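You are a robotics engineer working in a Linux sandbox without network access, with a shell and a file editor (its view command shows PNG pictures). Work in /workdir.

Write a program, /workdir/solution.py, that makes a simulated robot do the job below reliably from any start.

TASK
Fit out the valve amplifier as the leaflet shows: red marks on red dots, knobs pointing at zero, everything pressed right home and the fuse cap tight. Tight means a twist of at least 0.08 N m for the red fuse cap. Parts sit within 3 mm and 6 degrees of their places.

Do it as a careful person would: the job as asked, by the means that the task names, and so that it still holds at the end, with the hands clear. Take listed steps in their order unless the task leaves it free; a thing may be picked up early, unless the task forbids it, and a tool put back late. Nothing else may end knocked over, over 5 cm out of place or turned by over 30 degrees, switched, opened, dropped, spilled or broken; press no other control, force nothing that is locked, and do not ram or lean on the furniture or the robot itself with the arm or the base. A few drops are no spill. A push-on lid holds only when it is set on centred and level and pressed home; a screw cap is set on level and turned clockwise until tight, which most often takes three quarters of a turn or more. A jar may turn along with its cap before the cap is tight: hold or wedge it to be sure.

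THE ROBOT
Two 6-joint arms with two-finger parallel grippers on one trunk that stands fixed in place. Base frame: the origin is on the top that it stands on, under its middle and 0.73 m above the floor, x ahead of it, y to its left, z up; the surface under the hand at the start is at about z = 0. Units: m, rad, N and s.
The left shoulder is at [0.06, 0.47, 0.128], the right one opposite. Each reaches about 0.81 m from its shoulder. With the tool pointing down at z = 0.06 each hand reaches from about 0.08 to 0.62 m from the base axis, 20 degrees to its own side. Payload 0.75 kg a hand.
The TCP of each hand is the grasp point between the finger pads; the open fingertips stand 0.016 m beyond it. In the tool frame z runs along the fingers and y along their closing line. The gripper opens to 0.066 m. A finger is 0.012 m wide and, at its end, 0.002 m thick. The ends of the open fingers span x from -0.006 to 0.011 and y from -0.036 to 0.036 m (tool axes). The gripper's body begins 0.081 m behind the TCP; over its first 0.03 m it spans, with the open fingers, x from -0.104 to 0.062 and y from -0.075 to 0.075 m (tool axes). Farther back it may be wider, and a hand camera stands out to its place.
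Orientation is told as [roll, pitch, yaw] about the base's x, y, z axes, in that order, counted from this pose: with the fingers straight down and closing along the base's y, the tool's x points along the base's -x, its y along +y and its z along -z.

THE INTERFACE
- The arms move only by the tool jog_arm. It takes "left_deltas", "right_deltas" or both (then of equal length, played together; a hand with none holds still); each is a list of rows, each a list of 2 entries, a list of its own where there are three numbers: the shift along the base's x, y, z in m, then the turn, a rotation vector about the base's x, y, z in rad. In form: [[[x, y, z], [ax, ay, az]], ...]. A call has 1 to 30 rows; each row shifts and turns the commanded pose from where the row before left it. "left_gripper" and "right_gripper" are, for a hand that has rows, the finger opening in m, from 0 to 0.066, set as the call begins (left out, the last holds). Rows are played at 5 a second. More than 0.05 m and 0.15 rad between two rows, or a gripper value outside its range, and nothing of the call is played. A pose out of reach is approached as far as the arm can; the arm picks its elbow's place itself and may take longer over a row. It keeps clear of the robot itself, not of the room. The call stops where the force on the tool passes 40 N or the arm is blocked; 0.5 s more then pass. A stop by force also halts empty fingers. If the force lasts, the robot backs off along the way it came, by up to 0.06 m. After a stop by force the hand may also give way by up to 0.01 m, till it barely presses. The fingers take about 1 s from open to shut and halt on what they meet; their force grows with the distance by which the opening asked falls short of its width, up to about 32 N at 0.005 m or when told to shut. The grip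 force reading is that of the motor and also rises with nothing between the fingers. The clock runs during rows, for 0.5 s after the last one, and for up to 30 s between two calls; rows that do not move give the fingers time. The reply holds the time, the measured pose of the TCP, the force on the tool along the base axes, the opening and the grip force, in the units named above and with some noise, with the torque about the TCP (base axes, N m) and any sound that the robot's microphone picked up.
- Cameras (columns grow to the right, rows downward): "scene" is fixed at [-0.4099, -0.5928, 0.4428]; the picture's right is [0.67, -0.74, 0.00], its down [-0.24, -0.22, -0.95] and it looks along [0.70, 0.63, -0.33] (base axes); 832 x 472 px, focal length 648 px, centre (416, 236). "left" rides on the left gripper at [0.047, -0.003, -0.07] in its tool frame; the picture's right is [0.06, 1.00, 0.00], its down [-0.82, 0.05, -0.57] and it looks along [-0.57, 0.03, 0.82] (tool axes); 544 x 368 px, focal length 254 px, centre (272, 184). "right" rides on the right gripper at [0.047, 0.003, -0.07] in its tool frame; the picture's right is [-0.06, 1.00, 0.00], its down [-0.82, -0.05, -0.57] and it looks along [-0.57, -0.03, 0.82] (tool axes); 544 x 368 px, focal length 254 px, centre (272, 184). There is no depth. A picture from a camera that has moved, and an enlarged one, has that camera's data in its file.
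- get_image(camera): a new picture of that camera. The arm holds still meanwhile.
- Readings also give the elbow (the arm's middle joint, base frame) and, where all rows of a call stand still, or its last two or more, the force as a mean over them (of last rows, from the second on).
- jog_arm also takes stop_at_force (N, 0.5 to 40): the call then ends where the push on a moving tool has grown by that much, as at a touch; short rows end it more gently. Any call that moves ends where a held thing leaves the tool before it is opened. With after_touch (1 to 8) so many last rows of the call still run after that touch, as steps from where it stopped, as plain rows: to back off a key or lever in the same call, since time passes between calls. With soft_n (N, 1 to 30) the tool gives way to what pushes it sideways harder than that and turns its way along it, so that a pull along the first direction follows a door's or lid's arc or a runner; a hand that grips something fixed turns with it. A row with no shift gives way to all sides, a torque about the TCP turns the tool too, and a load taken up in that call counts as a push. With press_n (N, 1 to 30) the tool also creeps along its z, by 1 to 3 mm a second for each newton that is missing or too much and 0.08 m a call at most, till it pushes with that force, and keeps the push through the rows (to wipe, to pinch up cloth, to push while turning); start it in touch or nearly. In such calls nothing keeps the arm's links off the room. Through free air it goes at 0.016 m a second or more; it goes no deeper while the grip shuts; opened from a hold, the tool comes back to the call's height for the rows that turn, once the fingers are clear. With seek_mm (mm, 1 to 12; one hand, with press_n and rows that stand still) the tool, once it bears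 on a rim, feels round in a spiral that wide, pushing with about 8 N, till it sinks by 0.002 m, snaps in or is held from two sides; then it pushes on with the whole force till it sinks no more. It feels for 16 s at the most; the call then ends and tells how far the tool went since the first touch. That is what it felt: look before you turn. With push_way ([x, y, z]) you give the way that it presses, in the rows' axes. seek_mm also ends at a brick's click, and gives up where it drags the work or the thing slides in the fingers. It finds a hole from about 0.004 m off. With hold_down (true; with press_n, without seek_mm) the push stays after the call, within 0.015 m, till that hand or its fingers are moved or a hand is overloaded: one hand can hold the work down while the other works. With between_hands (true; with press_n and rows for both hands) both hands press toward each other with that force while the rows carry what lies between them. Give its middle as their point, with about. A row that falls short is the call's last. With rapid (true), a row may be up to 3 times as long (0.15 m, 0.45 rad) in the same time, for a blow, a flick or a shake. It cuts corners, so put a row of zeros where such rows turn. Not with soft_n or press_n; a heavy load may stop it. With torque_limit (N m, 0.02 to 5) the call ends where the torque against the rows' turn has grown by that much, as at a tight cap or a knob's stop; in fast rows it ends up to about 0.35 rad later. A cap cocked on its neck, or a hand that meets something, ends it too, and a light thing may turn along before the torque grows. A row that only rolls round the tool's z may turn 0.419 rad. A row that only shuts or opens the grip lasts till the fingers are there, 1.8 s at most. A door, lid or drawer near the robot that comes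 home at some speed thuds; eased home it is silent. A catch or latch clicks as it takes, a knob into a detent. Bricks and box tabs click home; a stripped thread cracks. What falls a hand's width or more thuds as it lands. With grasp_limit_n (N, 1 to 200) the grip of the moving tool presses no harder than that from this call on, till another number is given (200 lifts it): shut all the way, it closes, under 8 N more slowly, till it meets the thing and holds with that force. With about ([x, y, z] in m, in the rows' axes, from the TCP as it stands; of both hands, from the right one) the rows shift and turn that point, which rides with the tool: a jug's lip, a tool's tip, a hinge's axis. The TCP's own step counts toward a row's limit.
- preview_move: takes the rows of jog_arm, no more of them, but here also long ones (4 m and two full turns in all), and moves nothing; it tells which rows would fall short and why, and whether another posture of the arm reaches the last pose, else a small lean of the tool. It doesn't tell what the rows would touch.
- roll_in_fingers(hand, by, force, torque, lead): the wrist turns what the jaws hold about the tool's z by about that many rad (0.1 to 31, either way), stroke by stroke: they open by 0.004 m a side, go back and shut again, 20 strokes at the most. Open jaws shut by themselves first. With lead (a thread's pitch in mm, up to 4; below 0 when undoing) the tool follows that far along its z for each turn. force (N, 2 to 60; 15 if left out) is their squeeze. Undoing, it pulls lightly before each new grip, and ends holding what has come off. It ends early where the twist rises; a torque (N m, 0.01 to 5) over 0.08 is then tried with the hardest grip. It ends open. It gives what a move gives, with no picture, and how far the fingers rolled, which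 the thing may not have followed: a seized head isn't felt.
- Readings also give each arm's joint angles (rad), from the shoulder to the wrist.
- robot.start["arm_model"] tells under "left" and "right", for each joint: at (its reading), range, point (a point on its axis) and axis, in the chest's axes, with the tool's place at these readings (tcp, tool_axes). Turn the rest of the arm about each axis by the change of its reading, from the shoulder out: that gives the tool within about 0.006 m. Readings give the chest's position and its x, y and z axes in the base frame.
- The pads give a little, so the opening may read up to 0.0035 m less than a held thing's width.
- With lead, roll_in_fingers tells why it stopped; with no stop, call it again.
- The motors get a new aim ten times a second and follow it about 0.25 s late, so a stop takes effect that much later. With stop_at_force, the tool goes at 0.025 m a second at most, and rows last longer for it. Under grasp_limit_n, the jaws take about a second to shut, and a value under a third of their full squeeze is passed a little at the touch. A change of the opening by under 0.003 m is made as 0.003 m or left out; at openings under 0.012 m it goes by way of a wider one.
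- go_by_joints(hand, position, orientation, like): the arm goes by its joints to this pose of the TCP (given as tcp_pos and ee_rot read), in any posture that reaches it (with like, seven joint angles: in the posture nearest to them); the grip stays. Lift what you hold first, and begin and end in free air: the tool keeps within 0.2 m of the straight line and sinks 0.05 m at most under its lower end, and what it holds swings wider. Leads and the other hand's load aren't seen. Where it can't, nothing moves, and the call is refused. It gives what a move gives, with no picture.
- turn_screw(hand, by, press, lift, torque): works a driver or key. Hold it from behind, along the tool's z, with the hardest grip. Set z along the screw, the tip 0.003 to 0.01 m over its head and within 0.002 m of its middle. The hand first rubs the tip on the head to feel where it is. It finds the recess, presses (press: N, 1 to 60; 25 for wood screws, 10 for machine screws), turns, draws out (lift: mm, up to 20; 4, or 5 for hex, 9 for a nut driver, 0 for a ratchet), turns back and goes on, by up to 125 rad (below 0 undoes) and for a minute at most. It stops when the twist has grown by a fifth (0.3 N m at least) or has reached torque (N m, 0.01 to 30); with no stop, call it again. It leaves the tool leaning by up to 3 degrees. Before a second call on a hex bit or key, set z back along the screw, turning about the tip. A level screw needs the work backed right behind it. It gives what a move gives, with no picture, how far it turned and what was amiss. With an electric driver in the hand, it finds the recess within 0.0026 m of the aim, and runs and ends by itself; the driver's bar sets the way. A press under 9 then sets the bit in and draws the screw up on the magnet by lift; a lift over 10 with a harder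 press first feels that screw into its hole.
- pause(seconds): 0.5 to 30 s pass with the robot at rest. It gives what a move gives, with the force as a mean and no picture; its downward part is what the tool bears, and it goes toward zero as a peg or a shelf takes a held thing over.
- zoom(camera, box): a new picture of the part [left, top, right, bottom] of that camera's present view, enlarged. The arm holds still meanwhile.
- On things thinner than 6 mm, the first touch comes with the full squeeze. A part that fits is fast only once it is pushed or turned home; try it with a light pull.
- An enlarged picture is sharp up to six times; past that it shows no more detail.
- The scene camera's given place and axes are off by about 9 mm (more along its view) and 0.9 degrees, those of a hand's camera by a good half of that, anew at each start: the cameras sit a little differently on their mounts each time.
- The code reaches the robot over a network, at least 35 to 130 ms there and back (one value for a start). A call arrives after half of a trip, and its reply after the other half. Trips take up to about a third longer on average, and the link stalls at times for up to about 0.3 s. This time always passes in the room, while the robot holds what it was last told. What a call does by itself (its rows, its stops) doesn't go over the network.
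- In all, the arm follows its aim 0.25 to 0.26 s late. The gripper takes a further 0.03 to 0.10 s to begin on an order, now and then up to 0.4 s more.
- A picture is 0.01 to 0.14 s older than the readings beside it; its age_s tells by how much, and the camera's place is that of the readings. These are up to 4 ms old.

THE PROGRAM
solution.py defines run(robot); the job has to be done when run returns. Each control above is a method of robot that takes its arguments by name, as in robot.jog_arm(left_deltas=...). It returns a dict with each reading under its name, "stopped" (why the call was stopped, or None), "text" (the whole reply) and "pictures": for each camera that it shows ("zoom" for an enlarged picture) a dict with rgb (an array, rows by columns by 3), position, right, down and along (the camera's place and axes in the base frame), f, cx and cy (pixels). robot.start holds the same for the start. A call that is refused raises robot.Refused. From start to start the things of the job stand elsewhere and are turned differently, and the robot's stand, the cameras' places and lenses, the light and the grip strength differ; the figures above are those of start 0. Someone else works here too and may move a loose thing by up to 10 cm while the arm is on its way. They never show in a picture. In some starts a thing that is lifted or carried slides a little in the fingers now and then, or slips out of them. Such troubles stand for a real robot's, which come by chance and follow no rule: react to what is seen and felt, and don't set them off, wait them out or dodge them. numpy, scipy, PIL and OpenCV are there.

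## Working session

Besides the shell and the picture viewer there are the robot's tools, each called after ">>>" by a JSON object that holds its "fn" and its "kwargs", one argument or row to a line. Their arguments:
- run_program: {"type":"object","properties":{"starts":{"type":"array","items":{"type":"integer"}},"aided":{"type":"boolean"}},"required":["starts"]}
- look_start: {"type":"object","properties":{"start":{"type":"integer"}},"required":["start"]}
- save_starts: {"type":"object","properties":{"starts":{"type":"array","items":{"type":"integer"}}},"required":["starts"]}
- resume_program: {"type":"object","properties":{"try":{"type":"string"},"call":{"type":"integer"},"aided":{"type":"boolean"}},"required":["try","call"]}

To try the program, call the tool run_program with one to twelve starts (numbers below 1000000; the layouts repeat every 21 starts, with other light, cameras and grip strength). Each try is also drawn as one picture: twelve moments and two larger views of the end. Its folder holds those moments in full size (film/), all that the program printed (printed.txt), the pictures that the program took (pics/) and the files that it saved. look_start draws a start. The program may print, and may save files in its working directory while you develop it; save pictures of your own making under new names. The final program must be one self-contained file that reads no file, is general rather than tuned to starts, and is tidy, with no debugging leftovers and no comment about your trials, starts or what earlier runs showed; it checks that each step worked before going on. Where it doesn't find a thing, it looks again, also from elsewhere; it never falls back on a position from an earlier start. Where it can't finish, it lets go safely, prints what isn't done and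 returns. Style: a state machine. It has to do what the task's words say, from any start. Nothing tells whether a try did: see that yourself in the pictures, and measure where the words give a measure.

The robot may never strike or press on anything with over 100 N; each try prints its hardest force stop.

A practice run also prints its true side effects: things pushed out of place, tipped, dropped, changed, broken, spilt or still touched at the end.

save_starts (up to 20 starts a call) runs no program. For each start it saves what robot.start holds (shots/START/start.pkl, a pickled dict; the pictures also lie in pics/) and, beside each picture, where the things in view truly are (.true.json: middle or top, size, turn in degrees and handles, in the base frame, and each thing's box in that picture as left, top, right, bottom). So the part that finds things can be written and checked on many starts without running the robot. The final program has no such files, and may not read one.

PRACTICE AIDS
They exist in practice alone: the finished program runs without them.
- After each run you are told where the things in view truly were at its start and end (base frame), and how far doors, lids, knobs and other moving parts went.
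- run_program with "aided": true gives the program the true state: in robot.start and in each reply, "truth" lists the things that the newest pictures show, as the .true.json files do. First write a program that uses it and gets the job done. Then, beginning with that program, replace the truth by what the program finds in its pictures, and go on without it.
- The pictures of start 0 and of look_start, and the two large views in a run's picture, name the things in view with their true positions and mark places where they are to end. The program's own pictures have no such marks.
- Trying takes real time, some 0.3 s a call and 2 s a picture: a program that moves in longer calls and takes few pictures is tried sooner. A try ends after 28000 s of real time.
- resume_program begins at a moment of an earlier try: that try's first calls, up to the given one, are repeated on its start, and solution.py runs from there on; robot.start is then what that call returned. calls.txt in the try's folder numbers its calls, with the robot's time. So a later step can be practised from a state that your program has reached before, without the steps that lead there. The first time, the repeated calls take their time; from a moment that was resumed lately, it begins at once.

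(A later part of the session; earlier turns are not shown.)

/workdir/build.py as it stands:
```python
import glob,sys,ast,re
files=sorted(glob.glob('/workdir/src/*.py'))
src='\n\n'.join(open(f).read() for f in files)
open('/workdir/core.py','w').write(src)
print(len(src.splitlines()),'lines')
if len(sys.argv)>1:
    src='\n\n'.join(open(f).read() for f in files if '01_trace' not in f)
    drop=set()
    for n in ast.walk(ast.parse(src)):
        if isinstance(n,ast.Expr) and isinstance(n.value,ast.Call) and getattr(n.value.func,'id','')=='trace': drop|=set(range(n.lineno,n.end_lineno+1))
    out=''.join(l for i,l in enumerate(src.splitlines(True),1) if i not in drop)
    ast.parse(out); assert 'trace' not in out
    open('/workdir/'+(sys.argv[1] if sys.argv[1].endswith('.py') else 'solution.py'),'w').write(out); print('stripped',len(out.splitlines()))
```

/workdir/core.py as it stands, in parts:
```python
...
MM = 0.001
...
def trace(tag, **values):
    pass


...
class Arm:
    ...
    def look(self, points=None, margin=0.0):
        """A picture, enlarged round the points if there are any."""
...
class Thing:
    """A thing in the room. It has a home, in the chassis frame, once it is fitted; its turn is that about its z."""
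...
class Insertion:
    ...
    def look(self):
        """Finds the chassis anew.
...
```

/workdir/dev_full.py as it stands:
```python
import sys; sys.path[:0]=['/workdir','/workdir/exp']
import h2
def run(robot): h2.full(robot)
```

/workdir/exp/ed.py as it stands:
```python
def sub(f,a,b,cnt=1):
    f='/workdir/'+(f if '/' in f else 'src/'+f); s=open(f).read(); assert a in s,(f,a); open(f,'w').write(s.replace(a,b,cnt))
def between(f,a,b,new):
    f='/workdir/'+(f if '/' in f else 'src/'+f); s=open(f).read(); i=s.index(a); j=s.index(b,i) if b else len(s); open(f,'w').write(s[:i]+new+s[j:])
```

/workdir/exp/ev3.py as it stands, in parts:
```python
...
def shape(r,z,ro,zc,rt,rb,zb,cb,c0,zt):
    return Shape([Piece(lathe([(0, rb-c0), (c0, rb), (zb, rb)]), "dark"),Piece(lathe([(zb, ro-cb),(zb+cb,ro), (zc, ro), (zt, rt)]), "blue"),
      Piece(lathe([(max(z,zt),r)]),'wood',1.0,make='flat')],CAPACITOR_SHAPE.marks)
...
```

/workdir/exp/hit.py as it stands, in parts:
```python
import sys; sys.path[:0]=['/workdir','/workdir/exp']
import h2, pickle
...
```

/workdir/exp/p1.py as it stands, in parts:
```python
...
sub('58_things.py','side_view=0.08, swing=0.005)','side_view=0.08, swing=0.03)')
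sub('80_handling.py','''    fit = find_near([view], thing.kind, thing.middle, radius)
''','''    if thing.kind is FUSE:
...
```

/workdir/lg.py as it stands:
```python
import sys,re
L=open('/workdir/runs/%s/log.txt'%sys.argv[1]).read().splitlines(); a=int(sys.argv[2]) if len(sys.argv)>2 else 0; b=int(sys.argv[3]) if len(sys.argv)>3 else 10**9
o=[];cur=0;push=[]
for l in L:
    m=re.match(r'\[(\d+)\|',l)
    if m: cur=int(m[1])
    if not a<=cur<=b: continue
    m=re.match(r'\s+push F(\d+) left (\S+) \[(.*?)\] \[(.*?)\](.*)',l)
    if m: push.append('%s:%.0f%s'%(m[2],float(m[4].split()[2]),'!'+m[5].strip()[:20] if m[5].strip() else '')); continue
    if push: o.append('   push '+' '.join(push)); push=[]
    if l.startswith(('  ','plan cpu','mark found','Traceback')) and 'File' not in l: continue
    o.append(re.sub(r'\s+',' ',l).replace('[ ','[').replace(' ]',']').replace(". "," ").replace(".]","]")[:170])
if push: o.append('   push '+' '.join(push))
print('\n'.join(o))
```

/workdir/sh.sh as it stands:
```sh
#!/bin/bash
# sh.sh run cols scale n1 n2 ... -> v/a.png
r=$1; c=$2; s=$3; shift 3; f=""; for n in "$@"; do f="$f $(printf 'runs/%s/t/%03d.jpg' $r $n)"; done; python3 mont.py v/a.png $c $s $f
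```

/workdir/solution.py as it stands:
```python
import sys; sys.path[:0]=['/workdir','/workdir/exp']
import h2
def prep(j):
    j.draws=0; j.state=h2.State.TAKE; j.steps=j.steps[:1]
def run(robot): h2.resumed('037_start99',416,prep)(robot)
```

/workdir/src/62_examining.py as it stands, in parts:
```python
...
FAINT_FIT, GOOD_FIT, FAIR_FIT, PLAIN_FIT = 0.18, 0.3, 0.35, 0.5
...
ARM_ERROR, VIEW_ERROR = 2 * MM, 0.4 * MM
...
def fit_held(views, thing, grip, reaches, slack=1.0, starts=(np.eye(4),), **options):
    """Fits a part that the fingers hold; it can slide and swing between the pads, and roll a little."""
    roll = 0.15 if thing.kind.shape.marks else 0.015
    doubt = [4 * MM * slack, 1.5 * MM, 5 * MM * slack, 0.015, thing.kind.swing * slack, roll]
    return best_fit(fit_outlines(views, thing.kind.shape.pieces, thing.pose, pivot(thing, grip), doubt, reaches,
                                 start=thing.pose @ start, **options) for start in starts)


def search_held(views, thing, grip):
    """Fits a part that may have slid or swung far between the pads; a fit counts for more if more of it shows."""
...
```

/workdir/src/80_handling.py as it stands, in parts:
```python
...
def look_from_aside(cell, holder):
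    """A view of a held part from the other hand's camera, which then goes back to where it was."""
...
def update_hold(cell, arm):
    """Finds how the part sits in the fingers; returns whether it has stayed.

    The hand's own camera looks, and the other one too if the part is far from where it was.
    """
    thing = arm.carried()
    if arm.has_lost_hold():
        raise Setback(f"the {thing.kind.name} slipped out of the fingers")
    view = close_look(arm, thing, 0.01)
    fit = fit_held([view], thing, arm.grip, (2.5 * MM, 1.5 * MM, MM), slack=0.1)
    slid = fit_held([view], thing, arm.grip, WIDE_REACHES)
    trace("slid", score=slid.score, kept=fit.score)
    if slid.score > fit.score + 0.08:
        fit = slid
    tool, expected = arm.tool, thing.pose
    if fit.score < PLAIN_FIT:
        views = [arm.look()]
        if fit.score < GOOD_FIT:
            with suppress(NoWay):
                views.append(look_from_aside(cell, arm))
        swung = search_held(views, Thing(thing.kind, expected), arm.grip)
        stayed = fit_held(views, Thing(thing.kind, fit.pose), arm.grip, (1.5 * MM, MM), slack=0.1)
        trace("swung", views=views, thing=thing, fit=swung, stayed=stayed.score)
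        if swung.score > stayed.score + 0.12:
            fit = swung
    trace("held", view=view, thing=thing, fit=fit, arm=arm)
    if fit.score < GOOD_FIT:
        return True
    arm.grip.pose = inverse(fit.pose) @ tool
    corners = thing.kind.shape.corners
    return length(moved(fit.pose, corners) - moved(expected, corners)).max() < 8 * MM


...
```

```bash
cd /workdir && python3 lg.py 039_start99 416 700 | grep -v "==" | cut -c1-170 | head -50
```

```text
[416|670] grip left cost 6.66 h24 w34 tilt 75 eye [78 22 5]
[419|685] last look [1] capacitor 0.43 d [0.9 0.4 0.4 1 -0.3 -0] 
[423|692] closed 32.6 gap 58 F 30.9 miss [-0.4 -0.6 0.4 -0.2 -0.2 -0.2]
[431|702] swung [2, 3] capacitor 0.46 d [-3.2 1.4 -20.7 0.5 2.7 6.3] (stayed 0.06)
[431|702] held [4] capacitor 0.46 d [-3.2 1.4 -20.7 0.5 2.7 6.3] (slid 0.14 kept 0.10)
[431|702] place costs=[10.7 inf inf]
[435|704] swung [5] capacitor 0.42 d [31.6 5 37.1 12.9 -68.7 -1.6] (stayed 0.33)
[435|704] held [6] capacitor 0.31 d [0.4 -1.1 -0.1 -1.2 -0.2 0] (slid 0.31 kept 0.31)
[436|704] block [7] valve block 0.00 d [0 0 -0 0 -0 0] 
[438|709] above rest [0.4 -0.1 21.2 -0 -0.1 -0.2]
   push 22.9:1 19.8:1 17.2:2 14.1:1 11.1:2 8.1:2 7.6:5 7.5:8
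[452|725] locate [8] capacitor 0.71 d [1.5 0.2 1.7 0.3 -1.4 -45] 
[452|725] mark [9] capacitor 0.71 d [0.1 0 -0 0.3 -0.1 -171.9] mark 0.00 0
[455|730] mark [10] capacitor 0.70 d [-1.2 -0.5 1 -0.5 1.8 4.6] mark 0.54 11
[458|736] mark [11] capacitor 0.64 d [-0.2 0.5 1.6 1.1 1.2 -2] mark 0.00 0
[461|742] mark [12] capacitor 0.71 d [-0.8 -0.5 0.5 -0.9 1.2 -1.5] mark 0.73 14
[461|742] grip left cost 6.65 h24 w34 tilt 75 eye [78 22 5]
[464|759] last look [13] capacitor 0.41 d [0.8 0.6 -0.1 1.1 -0.6 -0] 
[468|766] closed 32.6 gap 58 F 31.5 miss [-0.4 0.2 0.7 -0.2 0.1 0.3]
[470|768] held [14] capacitor 0.52 d [0 0.2 0.2 0.2 -0.1 -0.2] (slid 0.51 kept 0.52)
[470|768] place costs=[11.1 inf 4]
[473|773] held [15] capacitor 0.60 d [0.1 -0.2 -0 -0.4 0.1 0.4] (slid 0.60 kept 0.60)
[476|776] offered [16] capacitor 0.76 d [2.1 -0.8 -1.6 -0.5 2 0] 
[480|783] closed 32.6 gap 50 F 31.0 miss [1.1 -0.2 1 0.1 0.3 0.3]
[483|788] held [17] capacitor 0.74 d [-0.3 0.1 0.4 -0.3 0.1 -2.6] (slid 0.74 kept 0.74)
[483|788] place costs=[inf 0.6 inf]
[488|796] held [18] capacitor 0.55 d [-0.3 -0.2 0.1 -0 -0.1 9.1] (slid 0.55 kept 0.55)
[492|800] glimpse shift=[-0.4 1.9 0]
[495|803] glimpse shift=[-0 0.4 -0]
[495|803] measure [19, 20] capacitor 0.58 d [0.1 -0.1 0 0.1 -0.2 -1.9] marks [0, 11] ERR [1.7 -1.8 32.6 0.1 -0.2 -2] TRUE [2 -2 48] yaw -7 tilt 1
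[499|806] glimpse shift=[0.4 -0.5 0.2]
[499|806] measure [21, 22] capacitor 0.58 d [-0 0.1 0.2 0.1 -0.2 -2.6] marks [0, 7] ERR [0.7 0.4 4 0 -0.6 -2.6] TRUE [-0 -0 20] yaw -5 tilt 1
[504|813] glimpse shift=[0.6 -0.1 0.3]
[504|813] measure [23, 24] capacitor 0.58 d [0 0.1 -0 0.1 0.1 -0.5] marks [0, 7] ERR [-0.7 0.3 4 0.2 -0 -0.4] TRUE [-1 -0 20] yaw -2 tilt 1
   push 21.4:1 20.7:1 19.0:6 19.0:6 19.0:12 19.0:12 19.1:13
[513|838] SEEK moved [-0.1 2.2 -1] [0.9 -1.1 -1.3]
   push 5.2:5 5.1:1 4.8:0 3.5:-3 2.2:-4 1.9:-3 -0.1:-0
[523|847] held [25] capacitor 0.58 d [-3 -0.7 1.1 -1.2 4 -0.3] (slid 0.58 kept 0.43)
[525|847] SETBACK PRESS Setback the chassis is not where it was | press:3117 try_anew:2802 measure:2712 look:2691
   push 4.0:-3 -0.5:-1
[537|867] chassis left 27 [373.4 -71.4 -0.4 0.1 -0.1 1.1] ([0.368, -0.073, 0.048], 0.0)
[537|867] place costs=[inf 2.1 inf]
[542|878] held [26] capacitor 0.54 d [-0 -0.3 -0 -0.3 -0 8] (slid 0.52 kept 0.54)
[546|885] glimpse shift=[0 1.5 0.2]
[549|887] glimpse shift=[-0.8 0.4 -0.3]
[549|887] measure [27, 28] capacitor 0.57 d [0.1 -0 0.3 -0 -0.8 -3.7] marks [4, 12] ERR [0.8 -2.5 31.8 -0.1 -0.9 -3.8] TRUE [-0 -2 48] yaw -6 tilt 1
[557|900] glimpse shift=[0.7 -0.3 0.4]
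[557|900] measure [29, 30] capacitor 0.58 d [-0.1 0.1 0 0.2 0.2 0.5] marks [0, 10] ERR [0.8 -0 3.7 0.2 -0.1 0.5] TRUE [1 -0 20] yaw -2 tilt 1
   push 20.6:2 19.1:1 17.8:1 17.4:6 16.8:4 16.8:13 16.7:14
[566|920] !! stopped in row 3 (right hand): it sank and bears again, or is held from two sides; the commanded pose is now the measured one 
```

```bash
cd /workdir && python3 - <<'E'
import sys; sys.path.insert(0,'/workdir/exp')
from ed import *
between('80_handling.py','        views = [arm.look()]','    trace("held"','''        views = [arm.look()]
        rival = rival_hold(views, thing, arm.grip, fit)
        if rival is not fit or fit.score < GOOD_FIT:
            with suppress(NoWay):
                views.append(look_from_aside(cell, arm))
                rival = rival_hold(views, Thing(thing.kind, expected), arm.grip, fit)
        fit = rival
''')
sub('80_handling.py','the other one too if the part is far from','the other one too if the part seems far from')
open('/workdir/src/62_examining.py','a').write('''

def rival_hold(views, thing, grip, fit):
    """The fit of a held part, or one elsewhere between the pads that suits the views clearly better."""
    swung = search_held(views, thing, grip)
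    stayed = fit_held(views, Thing(thing.kind, fit.pose), grip, (1.5 * MM, MM), slack=0.1, play=ARM_ERROR * np.eye(3))
    trace("swung", views=views, thing=thing, fit=swung, stayed=stayed.score)
    return swung if swung.score > stayed.score + 0.12 else fit
''')
E
python3 build.py; python3 lg.py 039_start99 566 700 | grep -v "==" | cut -c1-170 | head -12; ./sh.sh 039_start99 3 0.9 18 19 20 23 24 3
```

```text
3215 lines
[566|920] !! stopped in row 3 (right hand): it sank and bears again, or is held from two sides; the commanded pose is now the measured one 
[566|920] SEEK moved [1.8 -0.9 -8.1] [0.1 0.1 0.6]
   push 8.7:10 8.8:8 8.9:11 8.8:14 8.8:17 8.6:22 8.4:20 7.9:25
[575|928] !! snap
   push 1.8:24!snap 1.0:28
[581|935] glimpse shift=[-0.5 0.2 -0.3]
[581|935] inspect [31] capacitor 0.74 d [-0.5 2.7 -0.2 1.2 0.7 -2.7] marks [0, 9] ERR [-0.1 0.6 0.1 1.2 0.8 -2.7] TRUE [-0 -0 -0] yaw 0 tilt 1
[581|935] DONE capacitor legs 4 snapped True presses 0 tries 0 TRUE [-0 -0 -0] yaw 0 tilt 1
[585|944] PRINT All parts are fitted.
[588|944] END cpu 34 rss 370
```

View /workdir/v/a.png

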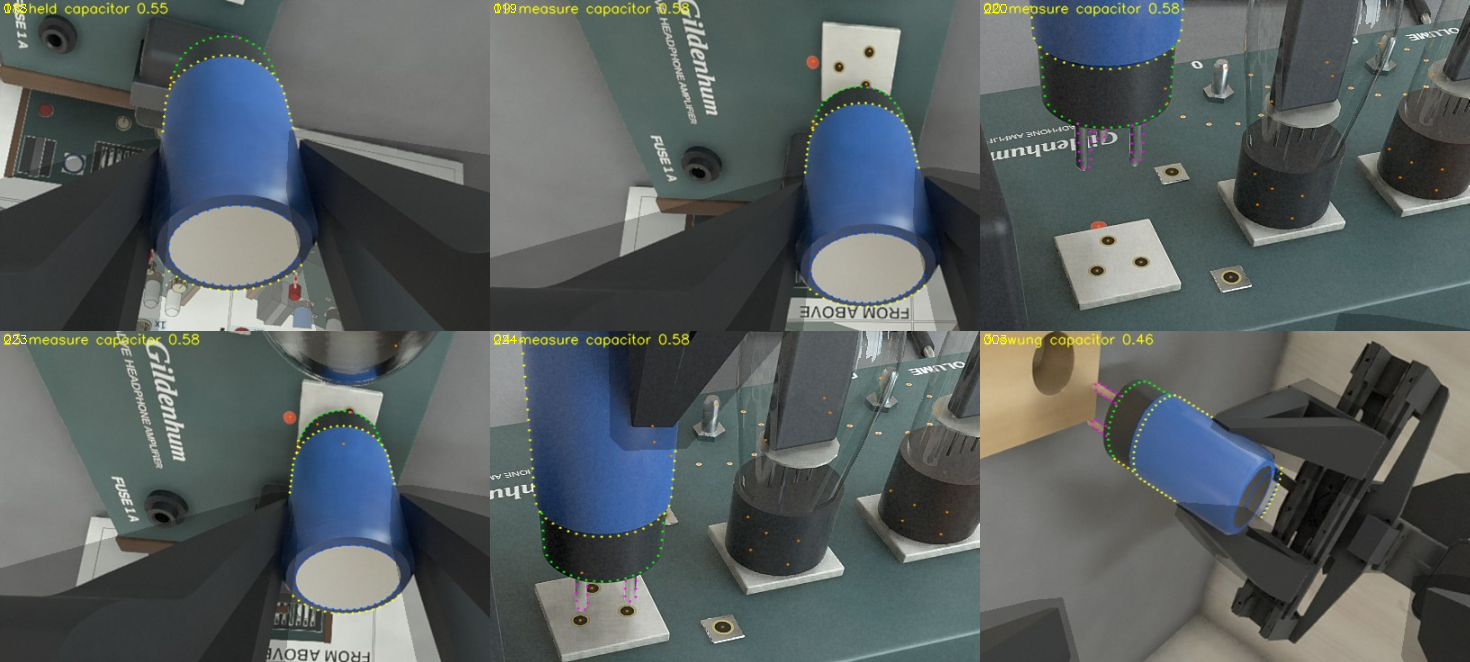

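```bash
cd /workdir && python3 - <<'E'
import sys; sys.path.insert(0,'/workdir/exp')
from ed import *
sub('62_examining.py','roll = 0.15 if thing.kind.shape.marks else 0.015','roll = 0.15 * slack if thing.kind.shape.marks else 0.015')
E
python3 build.py x && cp solution.py bak/solution_040.py && cp -r src bak/src_0900 && cp dev_full.py solution.py
```

```text
3215 lines
stripped 3179
```

>>> {"fn": "run_program", "kwargs": {
  "starts": [106,107,109,110,112,113,114,115,117,118,119,120],
  "aided": true
}}

```text
start 106: the program ran to its end; ended at 1668 s after 1106 calls; force stops 1, the hardest at 40 N; side effects: none; picture: runs/040_start106/film.png
truly, at the start (base frame, m): amplifier chassis middle [0.405, 0.061, 0.048], turned -91.0 degrees; small valve middle [0.374, 0.458, 0.015], turned 133.0 degrees; small valve middle [0.177, 0.303, 0.015], turned 7.0 degrees; large valve middle [0.466, 0.329, 0.059], turned -109.0 degrees; blue can capacitor middle [0.259, 0.253, 0.017], turned -123.0 degrees; red fuse cap middle [0.283, -0.178, 0.011], turned 102.0 degrees; large cream knob middle [0.103, 0.105, 0.01], turned -159.0 degrees; small cream knob middle [0.163, 0.105, 0.01], turned 103.0 degrees; valve guard middle [0.47, -0.245, 0.032], turned 2.0 degrees; beech fuse block middle [0.235, -0.033, 0.008], turned -81.0 degrees; beech valve block middle [0.435, 0.364, 0.011], turned -94.0 degrees; leaflet middle [0.634, 0.07, 0.133], turned -90.0 degrees; green dotted key middle [0.415, -0.348, 0.009], turned -89.0 degrees
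truly, at the end (base frame, m): amplifier chassis middle [0.406, 0.061, 0.048], turned -91.0 degrees; small valve middle [0.432, 0.116, 0.08], turned -90.0 degrees; small valve middle [0.433, 0.164, 0.08], turned -92.0 degrees; large valve middle [0.432, 0.064, 0.089], turned -90.0 degrees; blue can capacitor middle [0.448, 0.006, 0.09], turned -88.0 degrees; red fuse cap middle [0.362, -0.051, 0.064], turned 44.0 degrees; large cream knob middle [0.36, 0.141, 0.06], turned -90.0 degrees; small cream knob middle [0.36, 0.071, 0.06], turned -92.0 degrees; valve guard middle [0.432, 0.113, 0.11], turned -91.0 degrees; black key middle [0.27, -0.45, 0.015], turned -92.0 degrees; black key middle [0.27, -0.395, 0.015], turned -89.0 degrees; black key middle [0.27, -0.505, 0.015], turned -86.0 degrees; orange dotted key middle [0.415, -0.456, 0.009], turned -91.0 degrees; purple dotted key middle [0.415, -0.402, 0.009], turned -90.0 degrees; blue dotted key middle [0.415, -0.51, 0.009], turned -89.0 degrees; green dotted key middle [0.415, -0.348, 0.009], turned -89.0 degrees

start 107: the program ran to its end; ended at 1525 s after 975 calls; force stops 0; side effects: none; picture: runs/040_start107/film.png
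truly, at the start (base frame, m): amplifier chassis middle [0.345, 0.003, 0.048], turned -91.0 degrees; small valve middle [0.396, 0.388, 0.015], turned 37.0 degrees; small valve middle [0.1, 0.224, 0.015], turned -143.0 degrees; large valve middle [0.401, 0.251, 0.018], turned -30.0 degrees; blue can capacitor middle [0.126, 0.342, 0.017], turned -9.0 degrees; red fuse cap middle [0.259, -0.341, 0.011], turned 141.0 degrees; large cream knob middle [0.097, 0.093, 0.01], turned 88.0 degrees; small cream knob middle [0.161, 0.131, 0.01], turned -153.0 degrees; valve guard middle [0.369, -0.283, 0.072], turned -92.0 degrees; beech fuse block middle [0.18, -0.12, 0.008], turned -95.0 degrees; beech valve block middle [0.305, 0.27, 0.011], turned -90.0 degrees; leaflet middle [0.569, 0.119, 0.133], turned -87.0 degrees; green dotted key middle [0.365, -0.398, 0.009], turned -89.0 degrees
truly, at the end (base frame, m): amplifier chassis middle [0.345, 0.003, 0.048], turned -91.0 degrees; small valve middle [0.373, 0.106, 0.08], turned -90.0 degrees; small valve middle [0.372, 0.058, 0.08], turned -90.0 degrees; large valve middle [0.371, 0.006, 0.089], turned -91.0 degrees; blue can capacitor middle [0.381, -0.054, 0.074], turned -91.0 degrees; red fuse cap middle [0.3, -0.108, 0.064], turned 4.0 degrees; large cream knob middle [0.301, 0.084, 0.06], turned -91.0 degrees; small cream knob middle [0.299, 0.014, 0.06], turned -90.0 degrees; valve guard middle [0.372, 0.055, 0.11], turned -92.0 degrees; black key middle [0.22, -0.445, 0.015], turned -89.0 degrees; black key middle [0.22, -0.5, 0.015], turned -92.0 degrees; purple dotted key middle [0.365, -0.452, 0.009], turned -90.0 degrees; green dotted key middle [0.365, -0.398, 0.009], turned -89.0 degrees; black key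 middle [0.22, -0.555, 0.015], turned -86.0 degrees; orange dotted key middle [0.365, -0.506, 0.009], turned -91.0 degrees; blue dotted key middle [0.365, -0.56, 0.009], turned -89.0 degrees

start 109: the program ran to its end; ended at 1644 s after 1083 calls; force stops 0; side effects: none; picture: runs/040_start109/film.png
truly, at the start (base frame, m): amplifier chassis middle [0.341, 0.004, 0.048], turned -91.0 degrees; ceramic fuse middle [0.16, -0.057, 0.021], turned -97.0 degrees; small valve middle [0.167, 0.332, 0.015], turned -45.0 degrees; small valve middle [0.272, 0.237, 0.05], turned -120.0 degrees; large valve middle [0.407, 0.259, 0.018], turned 132.0 degrees; blue can capacitor middle [0.034, 0.187, 0.017], turned 95.0 degrees; red fuse cap middle [0.236, -0.302, 0.011], turned 33.0 degrees; large cream knob middle [0.11, 0.046, 0.01], turned 156.0 degrees; small cream knob middle [0.213, 0.149, 0.01], turned -179.0 degrees; valve guard middle [0.383, -0.273, 0.032], turned -135.0 degrees; beech valve block middle [0.305, 0.27, 0.011], turned -90.0 degrees; beech fuse block middle [0.16, -0.057, 0.008], turned -97.0 degrees; leaflet middle [0.584, 0.02, 0.133], turned -90.0 degrees; green dotted key middle [0.365, -0.398, 0.009], turned -89.0 degrees
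truly, at the end (base frame, m): amplifier chassis middle [0.341, 0.004, 0.048], turned -91.0 degrees; small valve middle [0.368, 0.059, 0.08], turned -91.0 degrees; small valve middle [0.369, 0.107, 0.08], turned -92.0 degrees; large valve middle [0.367, 0.007, 0.089], turned -91.0 degrees; blue can capacitor middle [0.377, -0.053, 0.074], turned -91.0 degrees; red fuse cap middle [0.296, -0.107, 0.064], turned -106.0 degrees; large cream knob middle [0.297, 0.085, 0.06], turned -90.0 degrees; small cream knob middle [0.295, 0.015, 0.06], turned -89.0 degrees; valve guard middle [0.368, 0.056, 0.11], turned -91.0 degrees; black key middle [0.22, -0.445, 0.015], turned -89.0 degrees; black key middle [0.22, -0.5, 0.015], turned -92.0 degrees; purple dotted key middle [0.365, -0.452, 0.009], turned -90.0 degrees; black key middle [0.22, -0.555, 0.015], turned -86.0 degrees; green dotted key middle [0.365, -0.398, 0.009], turned -89.0 degrees; orange dotted key middle [0.365, -0.506, 0.009], turned -91.0 degrees; blue dotted key middle [0.365, -0.56, 0.009], turned -89.0 degrees

start 110: the program ran to its end; ended at 1341 s after 863 calls; force stops 0; side effects: none; picture: runs/040_start110/film.png
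truly, at the start (base frame, m): amplifier chassis middle [0.387, 0.084, 0.048], turned -85.0 degrees; ceramic fuse middle [0.19, -0.118, 0.021], turned -68.0 degrees; small valve middle [0.379, 0.384, 0.05], turned -68.0 degrees; small valve middle [0.381, 0.318, 0.05], turned -118.0 degrees; large valve middle [0.447, 0.32, 0.059], turned -103.0 degrees; blue can capacitor middle [0.188, 0.268, 0.017], turned 68.0 degrees; red fuse cap middle [0.361, -0.117, 0.011], turned -141.0 degrees; large cream knob middle [0.093, 0.044, 0.01], turned -88.0 degrees; small cream knob middle [0.194, 0.127, 0.01], turned -23.0 degrees; valve guard middle [0.498, -0.187, 0.032], turned -179.0 degrees; orange dotted key middle [0.415, -0.456, 0.009], turned -91.0 degrees; blue dotted key middle [0.415, -0.51, 0.009], turned -89.0 degrees; purple dotted key middle [0.415, -0.402, 0.009], turned -90.0 degrees; black key middle [0.27, -0.45, 0.015], turned -92.0 degrees; black key middle [0.27, -0.505, 0.015], turned -86.0 degrees; green dotted key middle [0.415, -0.348, 0.009], turned -89.0 degrees
truly, at the end (base frame, m): amplifier chassis middle [0.387, 0.084, 0.048], turned -85.0 degrees; small valve middle [0.404, 0.19, 0.08], turned -85.0 degrees; small valve middle [0.408, 0.142, 0.08], turned -84.0 degrees; large valve middle [0.413, 0.091, 0.089], turned -85.0 degrees; blue can capacitor middle [0.43, 0.032, 0.074], turned -85.0 degrees; red fuse cap middle [0.355, -0.031, 0.064], turned 164.0 degrees; large cream knob middle [0.334, 0.16, 0.06], turned -85.0 degrees; small cream knob middle [0.34, 0.09, 0.06], turned -85.0 degrees; valve guard middle [0.408, 0.139, 0.11], turned 95.0 degrees; black key middle [0.27, -0.45, 0.015], turned -92.0 degrees; black key middle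 [0.27, -0.395, 0.015], turned -89.0 degrees; black key middle [0.27, -0.505, 0.015], turned -86.0 degrees; orange dotted key middle [0.415, -0.456, 0.009], turned -91.0 degrees; purple dotted key middle [0.415, -0.402, 0.009], turned -90.0 degrees; blue dotted key middle [0.415, -0.51, 0.009], turned -89.0 degrees; beech valve block middle [0.413, 0.352, 0.011], turned -88.0 degrees

start 112: the program ran to its end; ended at 1367 s after 874 calls; force stops 0; side effects: none; picture: runs/040_start112/film.png
truly, at the start (base frame, m): amplifier chassis middle [0.327, -0.001, 0.048], turned -89.0 degrees; ceramic fuse middle [0.133, -0.151, 0.021], turned -60.0 degrees; small valve middle [0.324, 0.374, 0.015], turned 3.0 degrees; small valve middle [0.27, 0.218, 0.05], turned -119.0 degrees; large valve middle [0.43, 0.278, 0.018], turned 165.0 degrees; blue can capacitor middle [0.085, 0.281, 0.017], turned -107.0 degrees; red fuse cap middle [0.149, -0.336, 0.011], turned 113.0 degrees; large cream knob middle [0.146, 0.211, 0.01], turned 60.0 degrees; small cream knob middle [0.129, 0.053, 0.01], turned -44.0 degrees; valve guard middle [0.368, -0.276, 0.032], turned -92.0 degrees; beech valve block middle [0.303, 0.252, 0.011], turned -89.0 degrees; beech fuse block middle [0.133, -0.151, 0.008], turned -60.0 degrees; leaflet middle [0.575, 0.02, 0.133], turned -90.0 degrees; green dotted key middle [0.365, -0.398, 0.009], turned -89.0 degrees; purple dotted key middle [0.365, -0.452, 0.009], turned -90.0 degrees; black key middle [0.22, -0.445, 0.015], turned -89.0 degrees
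truly, at the end (base frame, m): amplifier chassis middle [0.327, -0.001, 0.048], turned -89.0 degrees; small valve middle [0.352, 0.056, 0.08], turned -88.0 degrees; small valve middle [0.35, 0.104, 0.08], turned -88.0 degrees; large valve middle [0.353, 0.004, 0.089], turned -88.0 degrees; blue can capacitor middle [0.366, -0.056, 0.074], turned -89.0 degrees; red fuse cap middle [0.287, -0.114, 0.064], turned 100.0 degrees; large cream knob middle [0.279, 0.078, 0.06], turned -87.0 degrees; small cream knob middle [0.281, 0.008, 0.06], turned -90.0 degrees; valve guard middle [0.352, 0.053, 0.11], turned -89.0 degrees; black key middle [0.22, -0.445, 0.015], turned -89.0 degrees; black key middle [0.22, -0.5, 0.015], turned -92.0 degrees; purple dotted key middle [0.365, -0.452, 0.009], turned -90.0 degrees; green dotted key middle [0.365, -0.398, 0.009], turned -89.0 degrees; orange dotted key middle [0.365, -0.506, 0.009], turned -91.0 degrees; blue dotted key middle [0.365, -0.56, 0.009], turned -89.0 degrees; beech valve block middle [0.302, 0.252, 0.011], turned -89.0 degrees

start 113: the program ran to its end; ended at 1486 s after 991 calls; force stops 0; side effects: none; picture: runs/040_start113/film.png
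truly, at the start (base frame, m): amplifier chassis middle [0.38, 0.016, 0.048], turned -87.0 degrees; ceramic fuse middle [0.244, -0.161, 0.021], turned -85.0 degrees; small valve middle [0.389, 0.411, 0.015], turned -177.0 degrees; small valve middle [0.206, 0.275, 0.015], turned 147.0 degrees; large valve middle [0.39, 0.274, 0.018], turned 168.0 degrees; blue can capacitor middle [0.053, 0.193, 0.017], turned 38.0 degrees; red fuse cap middle [0.227, -0.236, 0.011], turned -108.0 degrees; large cream knob middle [0.201, 0.158, 0.01], turned -58.0 degrees; small cream knob middle [0.133, 0.029, 0.01], turned -39.0 degrees; valve guard middle [0.445, -0.304, 0.032], turned -7.0 degrees; beech valve block middle [0.305, 0.27, 0.011], turned -90.0 degrees; beech fuse block middle [0.244, -0.161, 0.008], turned -85.0 degrees; leaflet middle [0.584, 0.02, 0.133], turned -90.0 degrees; green dotted key middle [0.365, -0.398, 0.009], turned -89.0 degrees
truly, at the end (base frame, m): amplifier chassis middle [0.38, 0.016, 0.048], turned -87.0 degrees; small valve middle [0.403, 0.073, 0.08], turned -85.0 degrees; small valve middle [0.4, 0.121, 0.08], turned -88.0 degrees; large valve middle [0.406, 0.022, 0.089], turned -86.0 degrees; blue can capacitor middle [0.421, -0.038, 0.074], turned -87.0 degrees; red fuse cap middle [0.345, -0.098, 0.064], turned -167.0 degrees; large cream knob middle [0.33, 0.093, 0.06], turned -86.0 degrees; small cream knob middle [0.334, 0.023, 0.06], turned -88.0 degrees; valve guard middle [0.403, 0.07, 0.11], turned -87.0 degrees; black key middle [0.22, -0.445, 0.015], turned -89.0 degrees; black key middle [0.22, -0.5, 0.015], turned -92.0 degrees; purple dotted key middle [0.365, -0.452, 0.009], turned -90.0 degrees; green dotted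 key middle [0.365, -0.398, 0.009], turned -89.0 degrees; black key middle [0.22, -0.555, 0.015], turned -86.0 degrees; orange dotted key middle [0.365, -0.506, 0.009], turned -91.0 degrees; blue dotted key middle [0.365, -0.56, 0.009], turned -89.0 degrees

start 114: the program ran to its end; ended at 1291 s after 868 calls; force stops 0; side effects: none; picture: runs/040_start114/film.png
truly, at the start (base frame, m): amplifier chassis middle [0.37, 0.034, 0.048], turned -87.0 degrees; ceramic fuse middle [0.237, -0.165, 0.021], turned -62.0 degrees; small valve middle [0.269, 0.352, 0.015], turned -79.0 degrees; small valve middle [0.272, 0.237, 0.05], turned -120.0 degrees; large valve middle [0.338, 0.237, 0.059], turned -105.0 degrees; blue can capacitor middle [0.425, 0.285, 0.017], turned 170.0 degrees; red fuse cap middle [0.237, -0.225, 0.011], turned 70.0 degrees; large cream knob middle [0.142, 0.205, 0.01], turned -71.0 degrees; small cream knob middle [0.215, -0.041, 0.01], turned 37.0 degrees; valve guard middle [0.386, -0.278, 0.032], turned 91.0 degrees; beech valve block middle [0.305, 0.27, 0.011], turned -90.0 degrees; beech fuse block middle [0.237, -0.165, 0.008], turned -62.0 degrees; leaflet middle [0.578, 0.041, 0.133], turned -87.0 degrees; green dotted key middle [0.365, -0.398, 0.009], turned -89.0 degrees; purple dotted key middle [0.365, -0.452, 0.009], turned -90.0 degrees
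truly, at the end (base frame, m): amplifier chassis middle [0.37, 0.034, 0.048], turned -87.0 degrees; small valve middle [0.393, 0.091, 0.08], turned -86.0 degrees; small valve middle [0.39, 0.139, 0.08], turned -87.0 degrees; large valve middle [0.396, 0.039, 0.089], turned -87.0 degrees; blue can capacitor middle [0.411, -0.02, 0.074], turned -87.0 degrees; red fuse cap middle [0.334, -0.08, 0.064], turned -61.0 degrees; large cream knob middle [0.32, 0.112, 0.06], turned -87.0 degrees; small cream knob middle [0.323, 0.042, 0.06], turned -88.0 degrees; valve guard middle [0.393, 0.088, 0.11], turned -87.0 degrees; purple dotted key middle [0.365, -0.452, 0.009], turned -90.0 degrees; green dotted key middle [0.365, -0.398, 0.009], turned -89.0 degrees; orange dotted key middle [0.365, -0.506, 0.009], turned -91.0 degrees; blue dotted key middle [0.365, -0.56, 0.009], turned -89.0 degrees; beech valve block middle [0.305, 0.271, 0.011], turned -90.0 degrees; beech fuse block middle [0.234, -0.166, 0.008], turned -62.0 degrees; piano case middle [0.317, -0.72, 0.021], turned -90.0 degrees

start 115: the program ran to its end; ended at 1418 s after 932 calls; force stops 0; side effects: none; picture: runs/040_start115/film.png
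truly, at the start (base frame, m): amplifier chassis middle [0.393, 0.065, 0.048], turned -83.0 degrees; ceramic fuse middle [0.259, -0.009, 0.021], turned -83.0 degrees; small valve middle [0.379, 0.338, 0.05], turned -71.0 degrees; small valve middle [0.378, 0.272, 0.05], turned -121.0 degrees; large valve middle [0.444, 0.27, 0.059], turned -106.0 degrees; blue can capacitor middle [0.537, 0.355, 0.017], turned 67.0 degrees; red fuse cap middle [0.312, -0.231, 0.011], turned 36.0 degrees; large cream knob middle [0.085, 0.102, 0.01], turned -82.0 degrees; small cream knob middle [0.194, 0.144, 0.01], turned -42.0 degrees; valve guard middle [0.554, -0.223, 0.032], turned -2.0 degrees; beech fuse block middle [0.259, -0.009, 0.008], turned -83.0 degrees; beech valve block middle [0.412, 0.304, 0.011], turned -91.0 degrees; leaflet middle [0.611, 0.089, 0.133], turned -87.0 degrees; green dotted key middle [0.415, -0.348, 0.009], turned -89.0 degrees; black key middle [0.27, -0.395, 0.015], turned -89.0 degrees
truly, at the end (base frame, m): amplifier chassis middle [0.393, 0.065, 0.048], turned -83.0 degrees; small valve middle [0.407, 0.171, 0.08], turned -84.0 degrees; small valve middle [0.413, 0.124, 0.08], turned -82.0 degrees; large valve middle [0.419, 0.072, 0.089], turned -83.0 degrees; blue can capacitor middle [0.437, 0.014, 0.074], turned -83.0 degrees; red fuse cap middle [0.364, -0.051, 0.064], turned 13.0 degrees; large cream knob middle [0.338, 0.139, 0.06], turned -83.0 degrees; small cream knob middle [0.346, 0.07, 0.06], turned -85.0 degrees; valve guard middle [0.413, 0.121, 0.11], turned -83.0 degrees; black key middle [0.27, -0.45, 0.015], turned -92.0 degrees; black key middle [0.27, -0.395, 0.015], turned -89.0 degrees; black key middle [0.27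, -0.505, 0.015], turned -86.0 degrees; orange dotted key middle [0.415, -0.456, 0.009], turned -91.0 degrees; purple dotted key middle [0.415, -0.402, 0.009], turned -90.0 degrees; blue dotted key middle [0.415, -0.51, 0.009], turned -89.0 degrees; green dotted key middle [0.415, -0.348, 0.009], turned -89.0 degrees

start 117: the program ran to its end; ended at 1273 s after 831 calls; force stops 0; side effects: none; picture: runs/040_start117/film.png
truly, at the start (base frame, m): amplifier chassis middle [0.364, 0.012, 0.048], turned -85.0 degrees; ceramic fuse middle [0.203, -0.179, 0.021], turned -58.0 degrees; small valve middle [0.309, 0.285, 0.05], turned -71.0 degrees; small valve middle [0.308, 0.219, 0.05], turned -121.0 degrees; large valve middle [0.482, 0.257, 0.018], turned -4.0 degrees; blue can capacitor middle [0.137, 0.049, 0.017], turned 131.0 degrees; red fuse cap middle [0.246, -0.241, 0.011], turned -126.0 degrees; large cream knob middle [0.21, 0.195, 0.01], turned -156.0 degrees; small cream knob middle [0.18, -0.044, 0.01], turned -100.0 degrees; valve guard middle [0.497, -0.279, 0.032], turned 142.0 degrees; beech fuse block middle [0.203, -0.179, 0.008], turned -58.0 degrees; beech valve block middle [0.342, 0.252, 0.011], turned -91.0 degrees; leaflet middle [0.624, 0.046, 0.133], turned -90.0 degrees; green dotted key middle [0.415, -0.398, 0.009], turned -89.0 degrees; black key middle [0.27, -0.445, 0.015], turned -89.0 degrees; purple dotted key middle [0.415, -0.452, 0.009], turned -90.0 degrees
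truly, at the end (base frame, m): amplifier chassis middle [0.364, 0.012, 0.048], turned -85.0 degrees; small valve middle [0.381, 0.118, 0.08], turned -85.0 degrees; small valve middle [0.385, 0.07, 0.08], turned -84.0 degrees; large valve middle [0.389, 0.018, 0.089], turned -85.0 degrees; blue can capacitor middle [0.406, -0.04, 0.074], turned -85.0 degrees; red fuse cap middle [0.331, -0.103, 0.064], turned -92.0 degrees; large cream knob middle [0.311, 0.088, 0.06], turned -85.0 degrees; small cream knob middle [0.317, 0.018, 0.06], turned -84.0 degrees; valve guard middle [0.385, 0.067, 0.11], turned 95.0 degrees; black key middle [0.27, -0.445, 0.015], turned -89.0 degrees; black key middle [0.27, -0.5, 0.015], turned -92.0 degrees; black key middle [0.27, -0.555, 0.015], turned -86.0 degrees; purple dotted key middle [0.415, -0.452, 0.009], turned -90.0 degrees; green dotted key middle [0.415, -0.398, 0.009], turned -89.0 degrees; orange dotted key middle [0.415, -0.506, 0.009], turned -91.0 degrees; blue dotted key middle [0.415, -0.56, 0.009], turned -89.0 degrees

start 118: the program ran to its end; ended at 1485 s after 995 calls; force stops 0; side effects: none; picture: runs/040_start118/film.png
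truly, at the start (base frame, m): amplifier chassis middle [0.32, 0.02, 0.048], turned -90.0 degrees; ceramic fuse middle [0.168, -0.1, 0.021], turned -128.0 degrees; small valve middle [0.18, 0.363, 0.015], turned -24.0 degrees; small valve middle [0.182, 0.171, 0.015], turned -151.0 degrees; large valve middle [0.377, 0.288, 0.059], turned -69.0 degrees; blue can capacitor middle [0.445, 0.117, 0.017], turned -22.0 degrees; red fuse cap middle [0.252, -0.268, 0.011], turned -9.0 degrees; large cream knob middle [0.113, -0.009, 0.01], turned 112.0 degrees; small cream knob middle [0.194, -0.024, 0.01], turned -107.0 degrees; valve guard middle [0.396, -0.254, 0.032], turned 115.0 degrees; beech fuse block middle [0.168, -0.1, 0.008], turned -128.0 degrees; beech valve block middle [0.331, 0.296, 0.011], turned -54.0 degrees; leaflet middle [0.584, 0.02, 0.133], turned -90.0 degrees; green dotted key middle [0.365, -0.398, 0.009], turned -89.0 degrees
truly, at the end (base frame, m): amplifier chassis middle [0.32, 0.02, 0.048], turned -90.0 degrees; small valve middle [0.346, 0.124, 0.08], turned -89.0 degrees; small valve middle [0.346, 0.076, 0.08], turned -89.0 degrees; large valve middle [0.346, 0.024, 0.089], turned -90.0 degrees; blue can capacitor middle [0.358, -0.036, 0.074], turned -90.0 degrees; red fuse cap middle [0.278, -0.092, 0.064], turned -91.0 degrees; large cream knob middle [0.274, 0.1, 0.06], turned -91.0 degrees; small cream knob middle [0.274, 0.03, 0.06], turned -90.0 degrees; valve guard middle [0.346, 0.073, 0.11], turned -90.0 degrees; black key middle [0.22, -0.445, 0.015], turned -89.0 degrees; black key middle [0.22, -0.5, 0.015], turned -92.0 degrees; purple dotted key middle [0.365, -0.452, 0.009], turned -90.0 degrees; green dotted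 key middle [0.365, -0.398, 0.009], turned -89.0 degrees; black key middle [0.22, -0.555, 0.015], turned -86.0 degrees; orange dotted key middle [0.365, -0.506, 0.009], turned -91.0 degrees; beech valve block middle [0.331, 0.296, 0.011], turned -54.0 degrees

start 119: the program ran to its end; ended at 1376 s after 911 calls; force stops 0; side effects: none; picture: runs/040_start119/film.png
truly, at the start (base frame, m): amplifier chassis middle [0.25, -0.015, 0.048], turned 0.0 degrees; ceramic fuse middle [0.25, -0.229, 0.021], turned -62.0 degrees; small valve middle [0.111, 0.287, 0.015], turned -175.0 degrees; small valve middle [0.29, 0.246, 0.05], turned -110.0 degrees; large valve middle [0.406, 0.228, 0.018], turned 101.0 degrees; blue can capacitor middle [0.293, 0.134, 0.017], turned 136.0 degrees; red fuse cap middle [0.174, -0.249, 0.011], turned -36.0 degrees; large cream knob middle [0.068, 0.12, 0.01], turned 98.0 degrees; small cream knob middle [0.162, 0.105, 0.01], turned -70.0 degrees; valve guard middle [0.398, -0.275, 0.032], turned 127.0 degrees; beech valve block middle [0.317, 0.284, 0.011], turned -80.0 degrees; beech fuse block middle [0.25, -0.229, 0.008], turned -62.0 degrees; leaflet middle [0.563, 0.061, 0.133], turned -90.0 degrees; green dotted key middle [0.365, -0.398, 0.009], turned -89.0 degrees
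truly, at the end (base frame, m): amplifier chassis middle [0.25, -0.015, 0.048], turned 0.0 degrees; small valve middle [0.194, 0.011, 0.08], turned 0.0 degrees; small valve middle [0.146, 0.011, 0.08], turned 0.0 degrees; large valve middle [0.246, 0.012, 0.089], turned 0.0 degrees; blue can capacitor middle [0.306, 0.024, 0.074], turned 0.0 degrees; red fuse cap middle [0.363, -0.056, 0.064], turned -171.0 degrees; large cream knob middle [0.171, -0.061, 0.06], turned 1.0 degrees; small cream knob middle [0.241, -0.061, 0.06], turned -1.0 degrees; valve guard middle [0.197, 0.011, 0.11], turned -180.0 degrees; black key middle [0.22, -0.445, 0.015], turned -89.0 degrees; black key middle [0.22, -0.5, 0.015], turned -92.0 degrees; purple dotted key middle [0.365, -0.452, 0.009], turned -90.0 degrees; black key middle [0.22, -0.555, 0.015], turned -86.0 degrees; green dotted key middle [0.365, -0.398, 0.009], turned -89.0 degrees; orange dotted key middle [0.365, -0.506, 0.009], turned -91.0 degrees; blue dotted key middle [0.365, -0.56, 0.009], turned -89.0 degrees

start 120: the program ran to its end; ended at 1950 s after 1217 calls; force stops 0; side effects: none; picture: runs/040_start120/film.png
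truly, at the start (base frame, m): amplifier chassis middle [0.368, -0.073, 0.048], turned 0.0 degrees; ceramic fuse middle [0.375, -0.223, 0.021], turned -92.0 degrees; small valve middle [0.171, 0.263, 0.015], turned -83.0 degrees; small valve middle [0.244, 0.254, 0.015], turned -166.0 degrees; large valve middle [0.474, 0.257, 0.018], turned -3.0 degrees; blue can capacitor middle [0.439, 0.378, 0.017], turned -91.0 degrees; red fuse cap middle [0.174, -0.169, 0.011], turned 66.0 degrees; large cream knob middle [0.29, 0.155, 0.01], turned -84.0 degrees; small cream knob middle [0.143, 0.081, 0.01], turned 147.0 degrees; valve guard middle [0.232, -0.325, 0.032], turned -18.0 degrees; beech valve block middle [0.355, 0.27, 0.011], turned -90.0 degrees; beech fuse block middle [0.375, -0.223, 0.008], turned -92.0 degrees; leaflet middle [0.634, 0.02, 0.133], turned -90.0 degrees; green dotted key middle [0.415, -0.398, 0.009], turned -89.0 degrees
truly, at the end (base frame, m): amplifier chassis middle [0.368, -0.073, 0.048], turned 0.0 degrees; small valve middle [0.312, -0.048, 0.08], turned 0.0 degrees; small valve middle [0.264, -0.048, 0.08], turned 0.0 degrees; large valve middle [0.364, -0.047, 0.089], turned 0.0 degrees; blue can capacitor middle [0.424, -0.035, 0.074], turned 0.0 degrees; red fuse cap middle [0.48, -0.115, 0.064], turned -53.0 degrees; large cream knob middle [0.288, -0.12, 0.06], turned 1.0 degrees; small cream knob middle [0.358, -0.119, 0.06], turned 4.0 degrees; valve guard middle [0.315, -0.048, 0.11], turned -180.0 degrees; black key middle [0.27, -0.445, 0.015], turned -89.0 degrees; black key middle [0.27, -0.5, 0.015], turned -92.0 degrees; black key middle [0.27, -0.555, 0.015], turned -86.0 degrees; purple dotted key middle [0.415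, -0.452, 0.009], turned -90.0 degrees; green dotted key middle [0.415, -0.398, 0.009], turned -89.0 degrees; orange dotted key middle [0.415, -0.506, 0.009], turned -91.0 degrees; blue dotted key middle [0.415, -0.56, 0.009], turned -89.0 degrees
```

```bash
cd /workdir && python3 st.py 040 | cut -c1-200 | head -70
```

```text
# 040_start106
   [359|595] !! stopped in row 3 (left hand): it sank and bears again, or is held from two sides; the commanded pose is now the measured one 
   [533|860] SETBACK CHECK Setback the capacitor does not show in its place | check:3152
   [562|894] !! stopped in row 2 (left hand): the force on the tool passed its limit at 40 N (the readings are from after the stop); the commanded pose i
   [596|940] PRINT Not done: the capacitor stands 13 mm proud.
   [611|966] MOVED beech fuse block [0.235, -0.033, 0.008] -81.0 0 -> [0.233, -0.035, 0.008] -82.0 0
   [687|1059] MOVED ceramic fuse [0.362, -0.05, 0.053] -179.0 0 -> [0.362, -0.05, 0.052] -168.0 3
   [691|1066] !! stopped in row 3 (right hand): it sank and bears again, or is held from two sides; the commanded pose is now the measured one 
   [1014|1528] SETBACK SET_DOWN Slid the guard has slid in the fingers | set_down:3092 set_down:2551 check_hold:2519
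   [1103|1668] PRINT All parts are fitted.
   [1106|1668] END cpu 208 rss 470
    FINAL capacitor TRUE [-2 5 16] yaw 3 tilt 0
   done: svalv/L3 svalv/L2 lvalv capac/L2/nosnap/P2 fuse cap lknob sknob guard/L2
# 040_start107
   [765|1227] SETBACK BRING Setback the chassis is not where it was | bring:3111 arrive:2754 look:2697
   [832|1335] MOVED small cream knob [0.161, 0.131, 0.01] -153.0 0 -> [0.113, 0.193, 0.01] -151.0 0
   [832|1335] SETBACK TAKE Setback the small knob does not show before the fingers | take:3082 take:2437 come_before:2409 last_look:2399
   [839|1345] SETBACK LOCATE Missing the small knob has to be looked for | locate:3060 locate:2336
   [972|1525] PRINT All parts are fitted.
   [975|1525] END cpu 218 rss 497
   done: svalv svalv/L2 lvalv/L2 capac/L4 fuse cap lknob sknob guard
# 040_start109
   [307|498] MOVED large valve [0.407, 0.259, 0.018] 132.0 86 -> [0.428, 0.248, 0.018] 0.0 86
   [512|818] SETBACK ALIGN Setback the capacitor does not come to rest over its place | align:3117 align:2769
   [564|920] !! stopped in row 8 (left hand): the held thing left the tool; the commanded pose is now the measured one 
   [564|920] SETBACK TAKE Setback the left arm was held up: stopped in row 8 (left hand): the held thing left the tool; the commanded pose is now the mea
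   [684|1106] MOVED beech fuse block [0.16, -0.057, 0.008] -97.0 0 -> [0.158, -0.061, 0.008] -97.0 0
   [1080|1644] PRINT All parts are fitted.
   [1083|1644] END cpu 237 rss 512
   done: svalv svalv/L2 lvalv/L2 capac/L4 fuse cap lknob sknob guard/L2
# 040_start110
   [469|748] MOVED ceramic fuse [0.354, -0.03, 0.053] -96.0 0 -> [0.355, -0.03, 0.053] -100.0 2
   [860|1340] PRINT All parts are fitted.
   [863|1340] END cpu 164 rss 495
   done: svalv svalv lvalv capac/L2 fuse cap lknob/L2 sknob guard/L2
# 040_start112
   [433|729] !! stopped in row 3 (right hand): it sank and bears again, or is held from two sides; the commanded pose is now the measured one 
   [871|1366] PRINT All parts are fitted.
   [874|1366] END cpu 163 rss 508
   done: svalv svalv/L2 lvalv/L2 capac/L2 fuse cap lknob sknob guard/L2
# 040_start113
   [318|502] MOVED large valve [0.39, 0.274, 0.018] 168.0 86 -> [0.41, 0.276, 0.018] 176.0 86
   [422|673] MOVED blue can capacitor [0.053, 0.193, 0.017] 38.0 90 -> [0.036, 0.26, 0.017] -165.0 90
   [422|673] SETBACK TAKE Setback the capacitor does not show before the fingers | take:3082 take:2437 come_before:2409 last_look:2399
   [988|1486] PRINT All parts are fitted.
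   [991|1486] END cpu 256 rss 522
   done: svalv/L2 svalv/L2 lvalv/L2 capac/L3 fuse cap lknob sknob guard/L2
# 040_start114
   [185|320] MOVED small valve [0.269, 0.352, 0.015] -79.0 91 -> [0.266, 0.367, 0.015] 91.0 93
   [865|1291] PRINT All parts are fitted.
   [868|1291] END cpu 161 rss 489
   done: svalv svalv/L2 lvalv capac/L2 fuse cap lknob sknob guard/L2
# 040_start115
   [304|472] MOVED blue can capacitor [0.537, 0.355, 0.017] 67.0 90 -> [0.553, 0.382, 0.017] 58.0 90
   [358|591] SETBACK TAKE Setback the capacitor does not show before the fingers | take:3082 take:2437 come_before:2409 last_look:2399
   [369|605] SETBACK LOCATE Missing the capacitor has to be looked for | locate:3060 locate:2336
   [929|1418] PRINT All parts are fitted.
   [932|1418] END cpu 229 rss 486
   done: svalv svalv lvalv capac/L3 fuse cap lknob/L2 sknob guard/L2
# 040_start117
   [828|1272] PRINT All parts are fitted.
   [831|1272] END cpu 173 rss 500
   done: svalv svalv lvalv/L2 capac/L2 fuse cap lknob sknob guard/L2
# 040_start118
   [440|679] !! stopped in row 3 (right hand): it sank and bears again, or is held from two sides; the commanded pose is now the measured one 
   [536|791] MOVED ceramic fuse [0.279, -0.092, 0.053] 142.0 0 -> [0.278, -0.092, 0.053] 133.0 0
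   [702|1033] MOVED large cream knob [0.113, -0.009, 0.01] 112.0 0 -> [0.096, -0.034, 0.01] 113.0 0
   [702|1033] SETBACK TAKE Setback the large knob does not show before the fingers | take:3082 take:2437 come_before:2409 last_look:2399
   [711|1046] SETBACK LOCATE Missing the large knob has to be looked for | locate:3060 locate:2336
   [992|1485] PRINT All parts are fitted.
```

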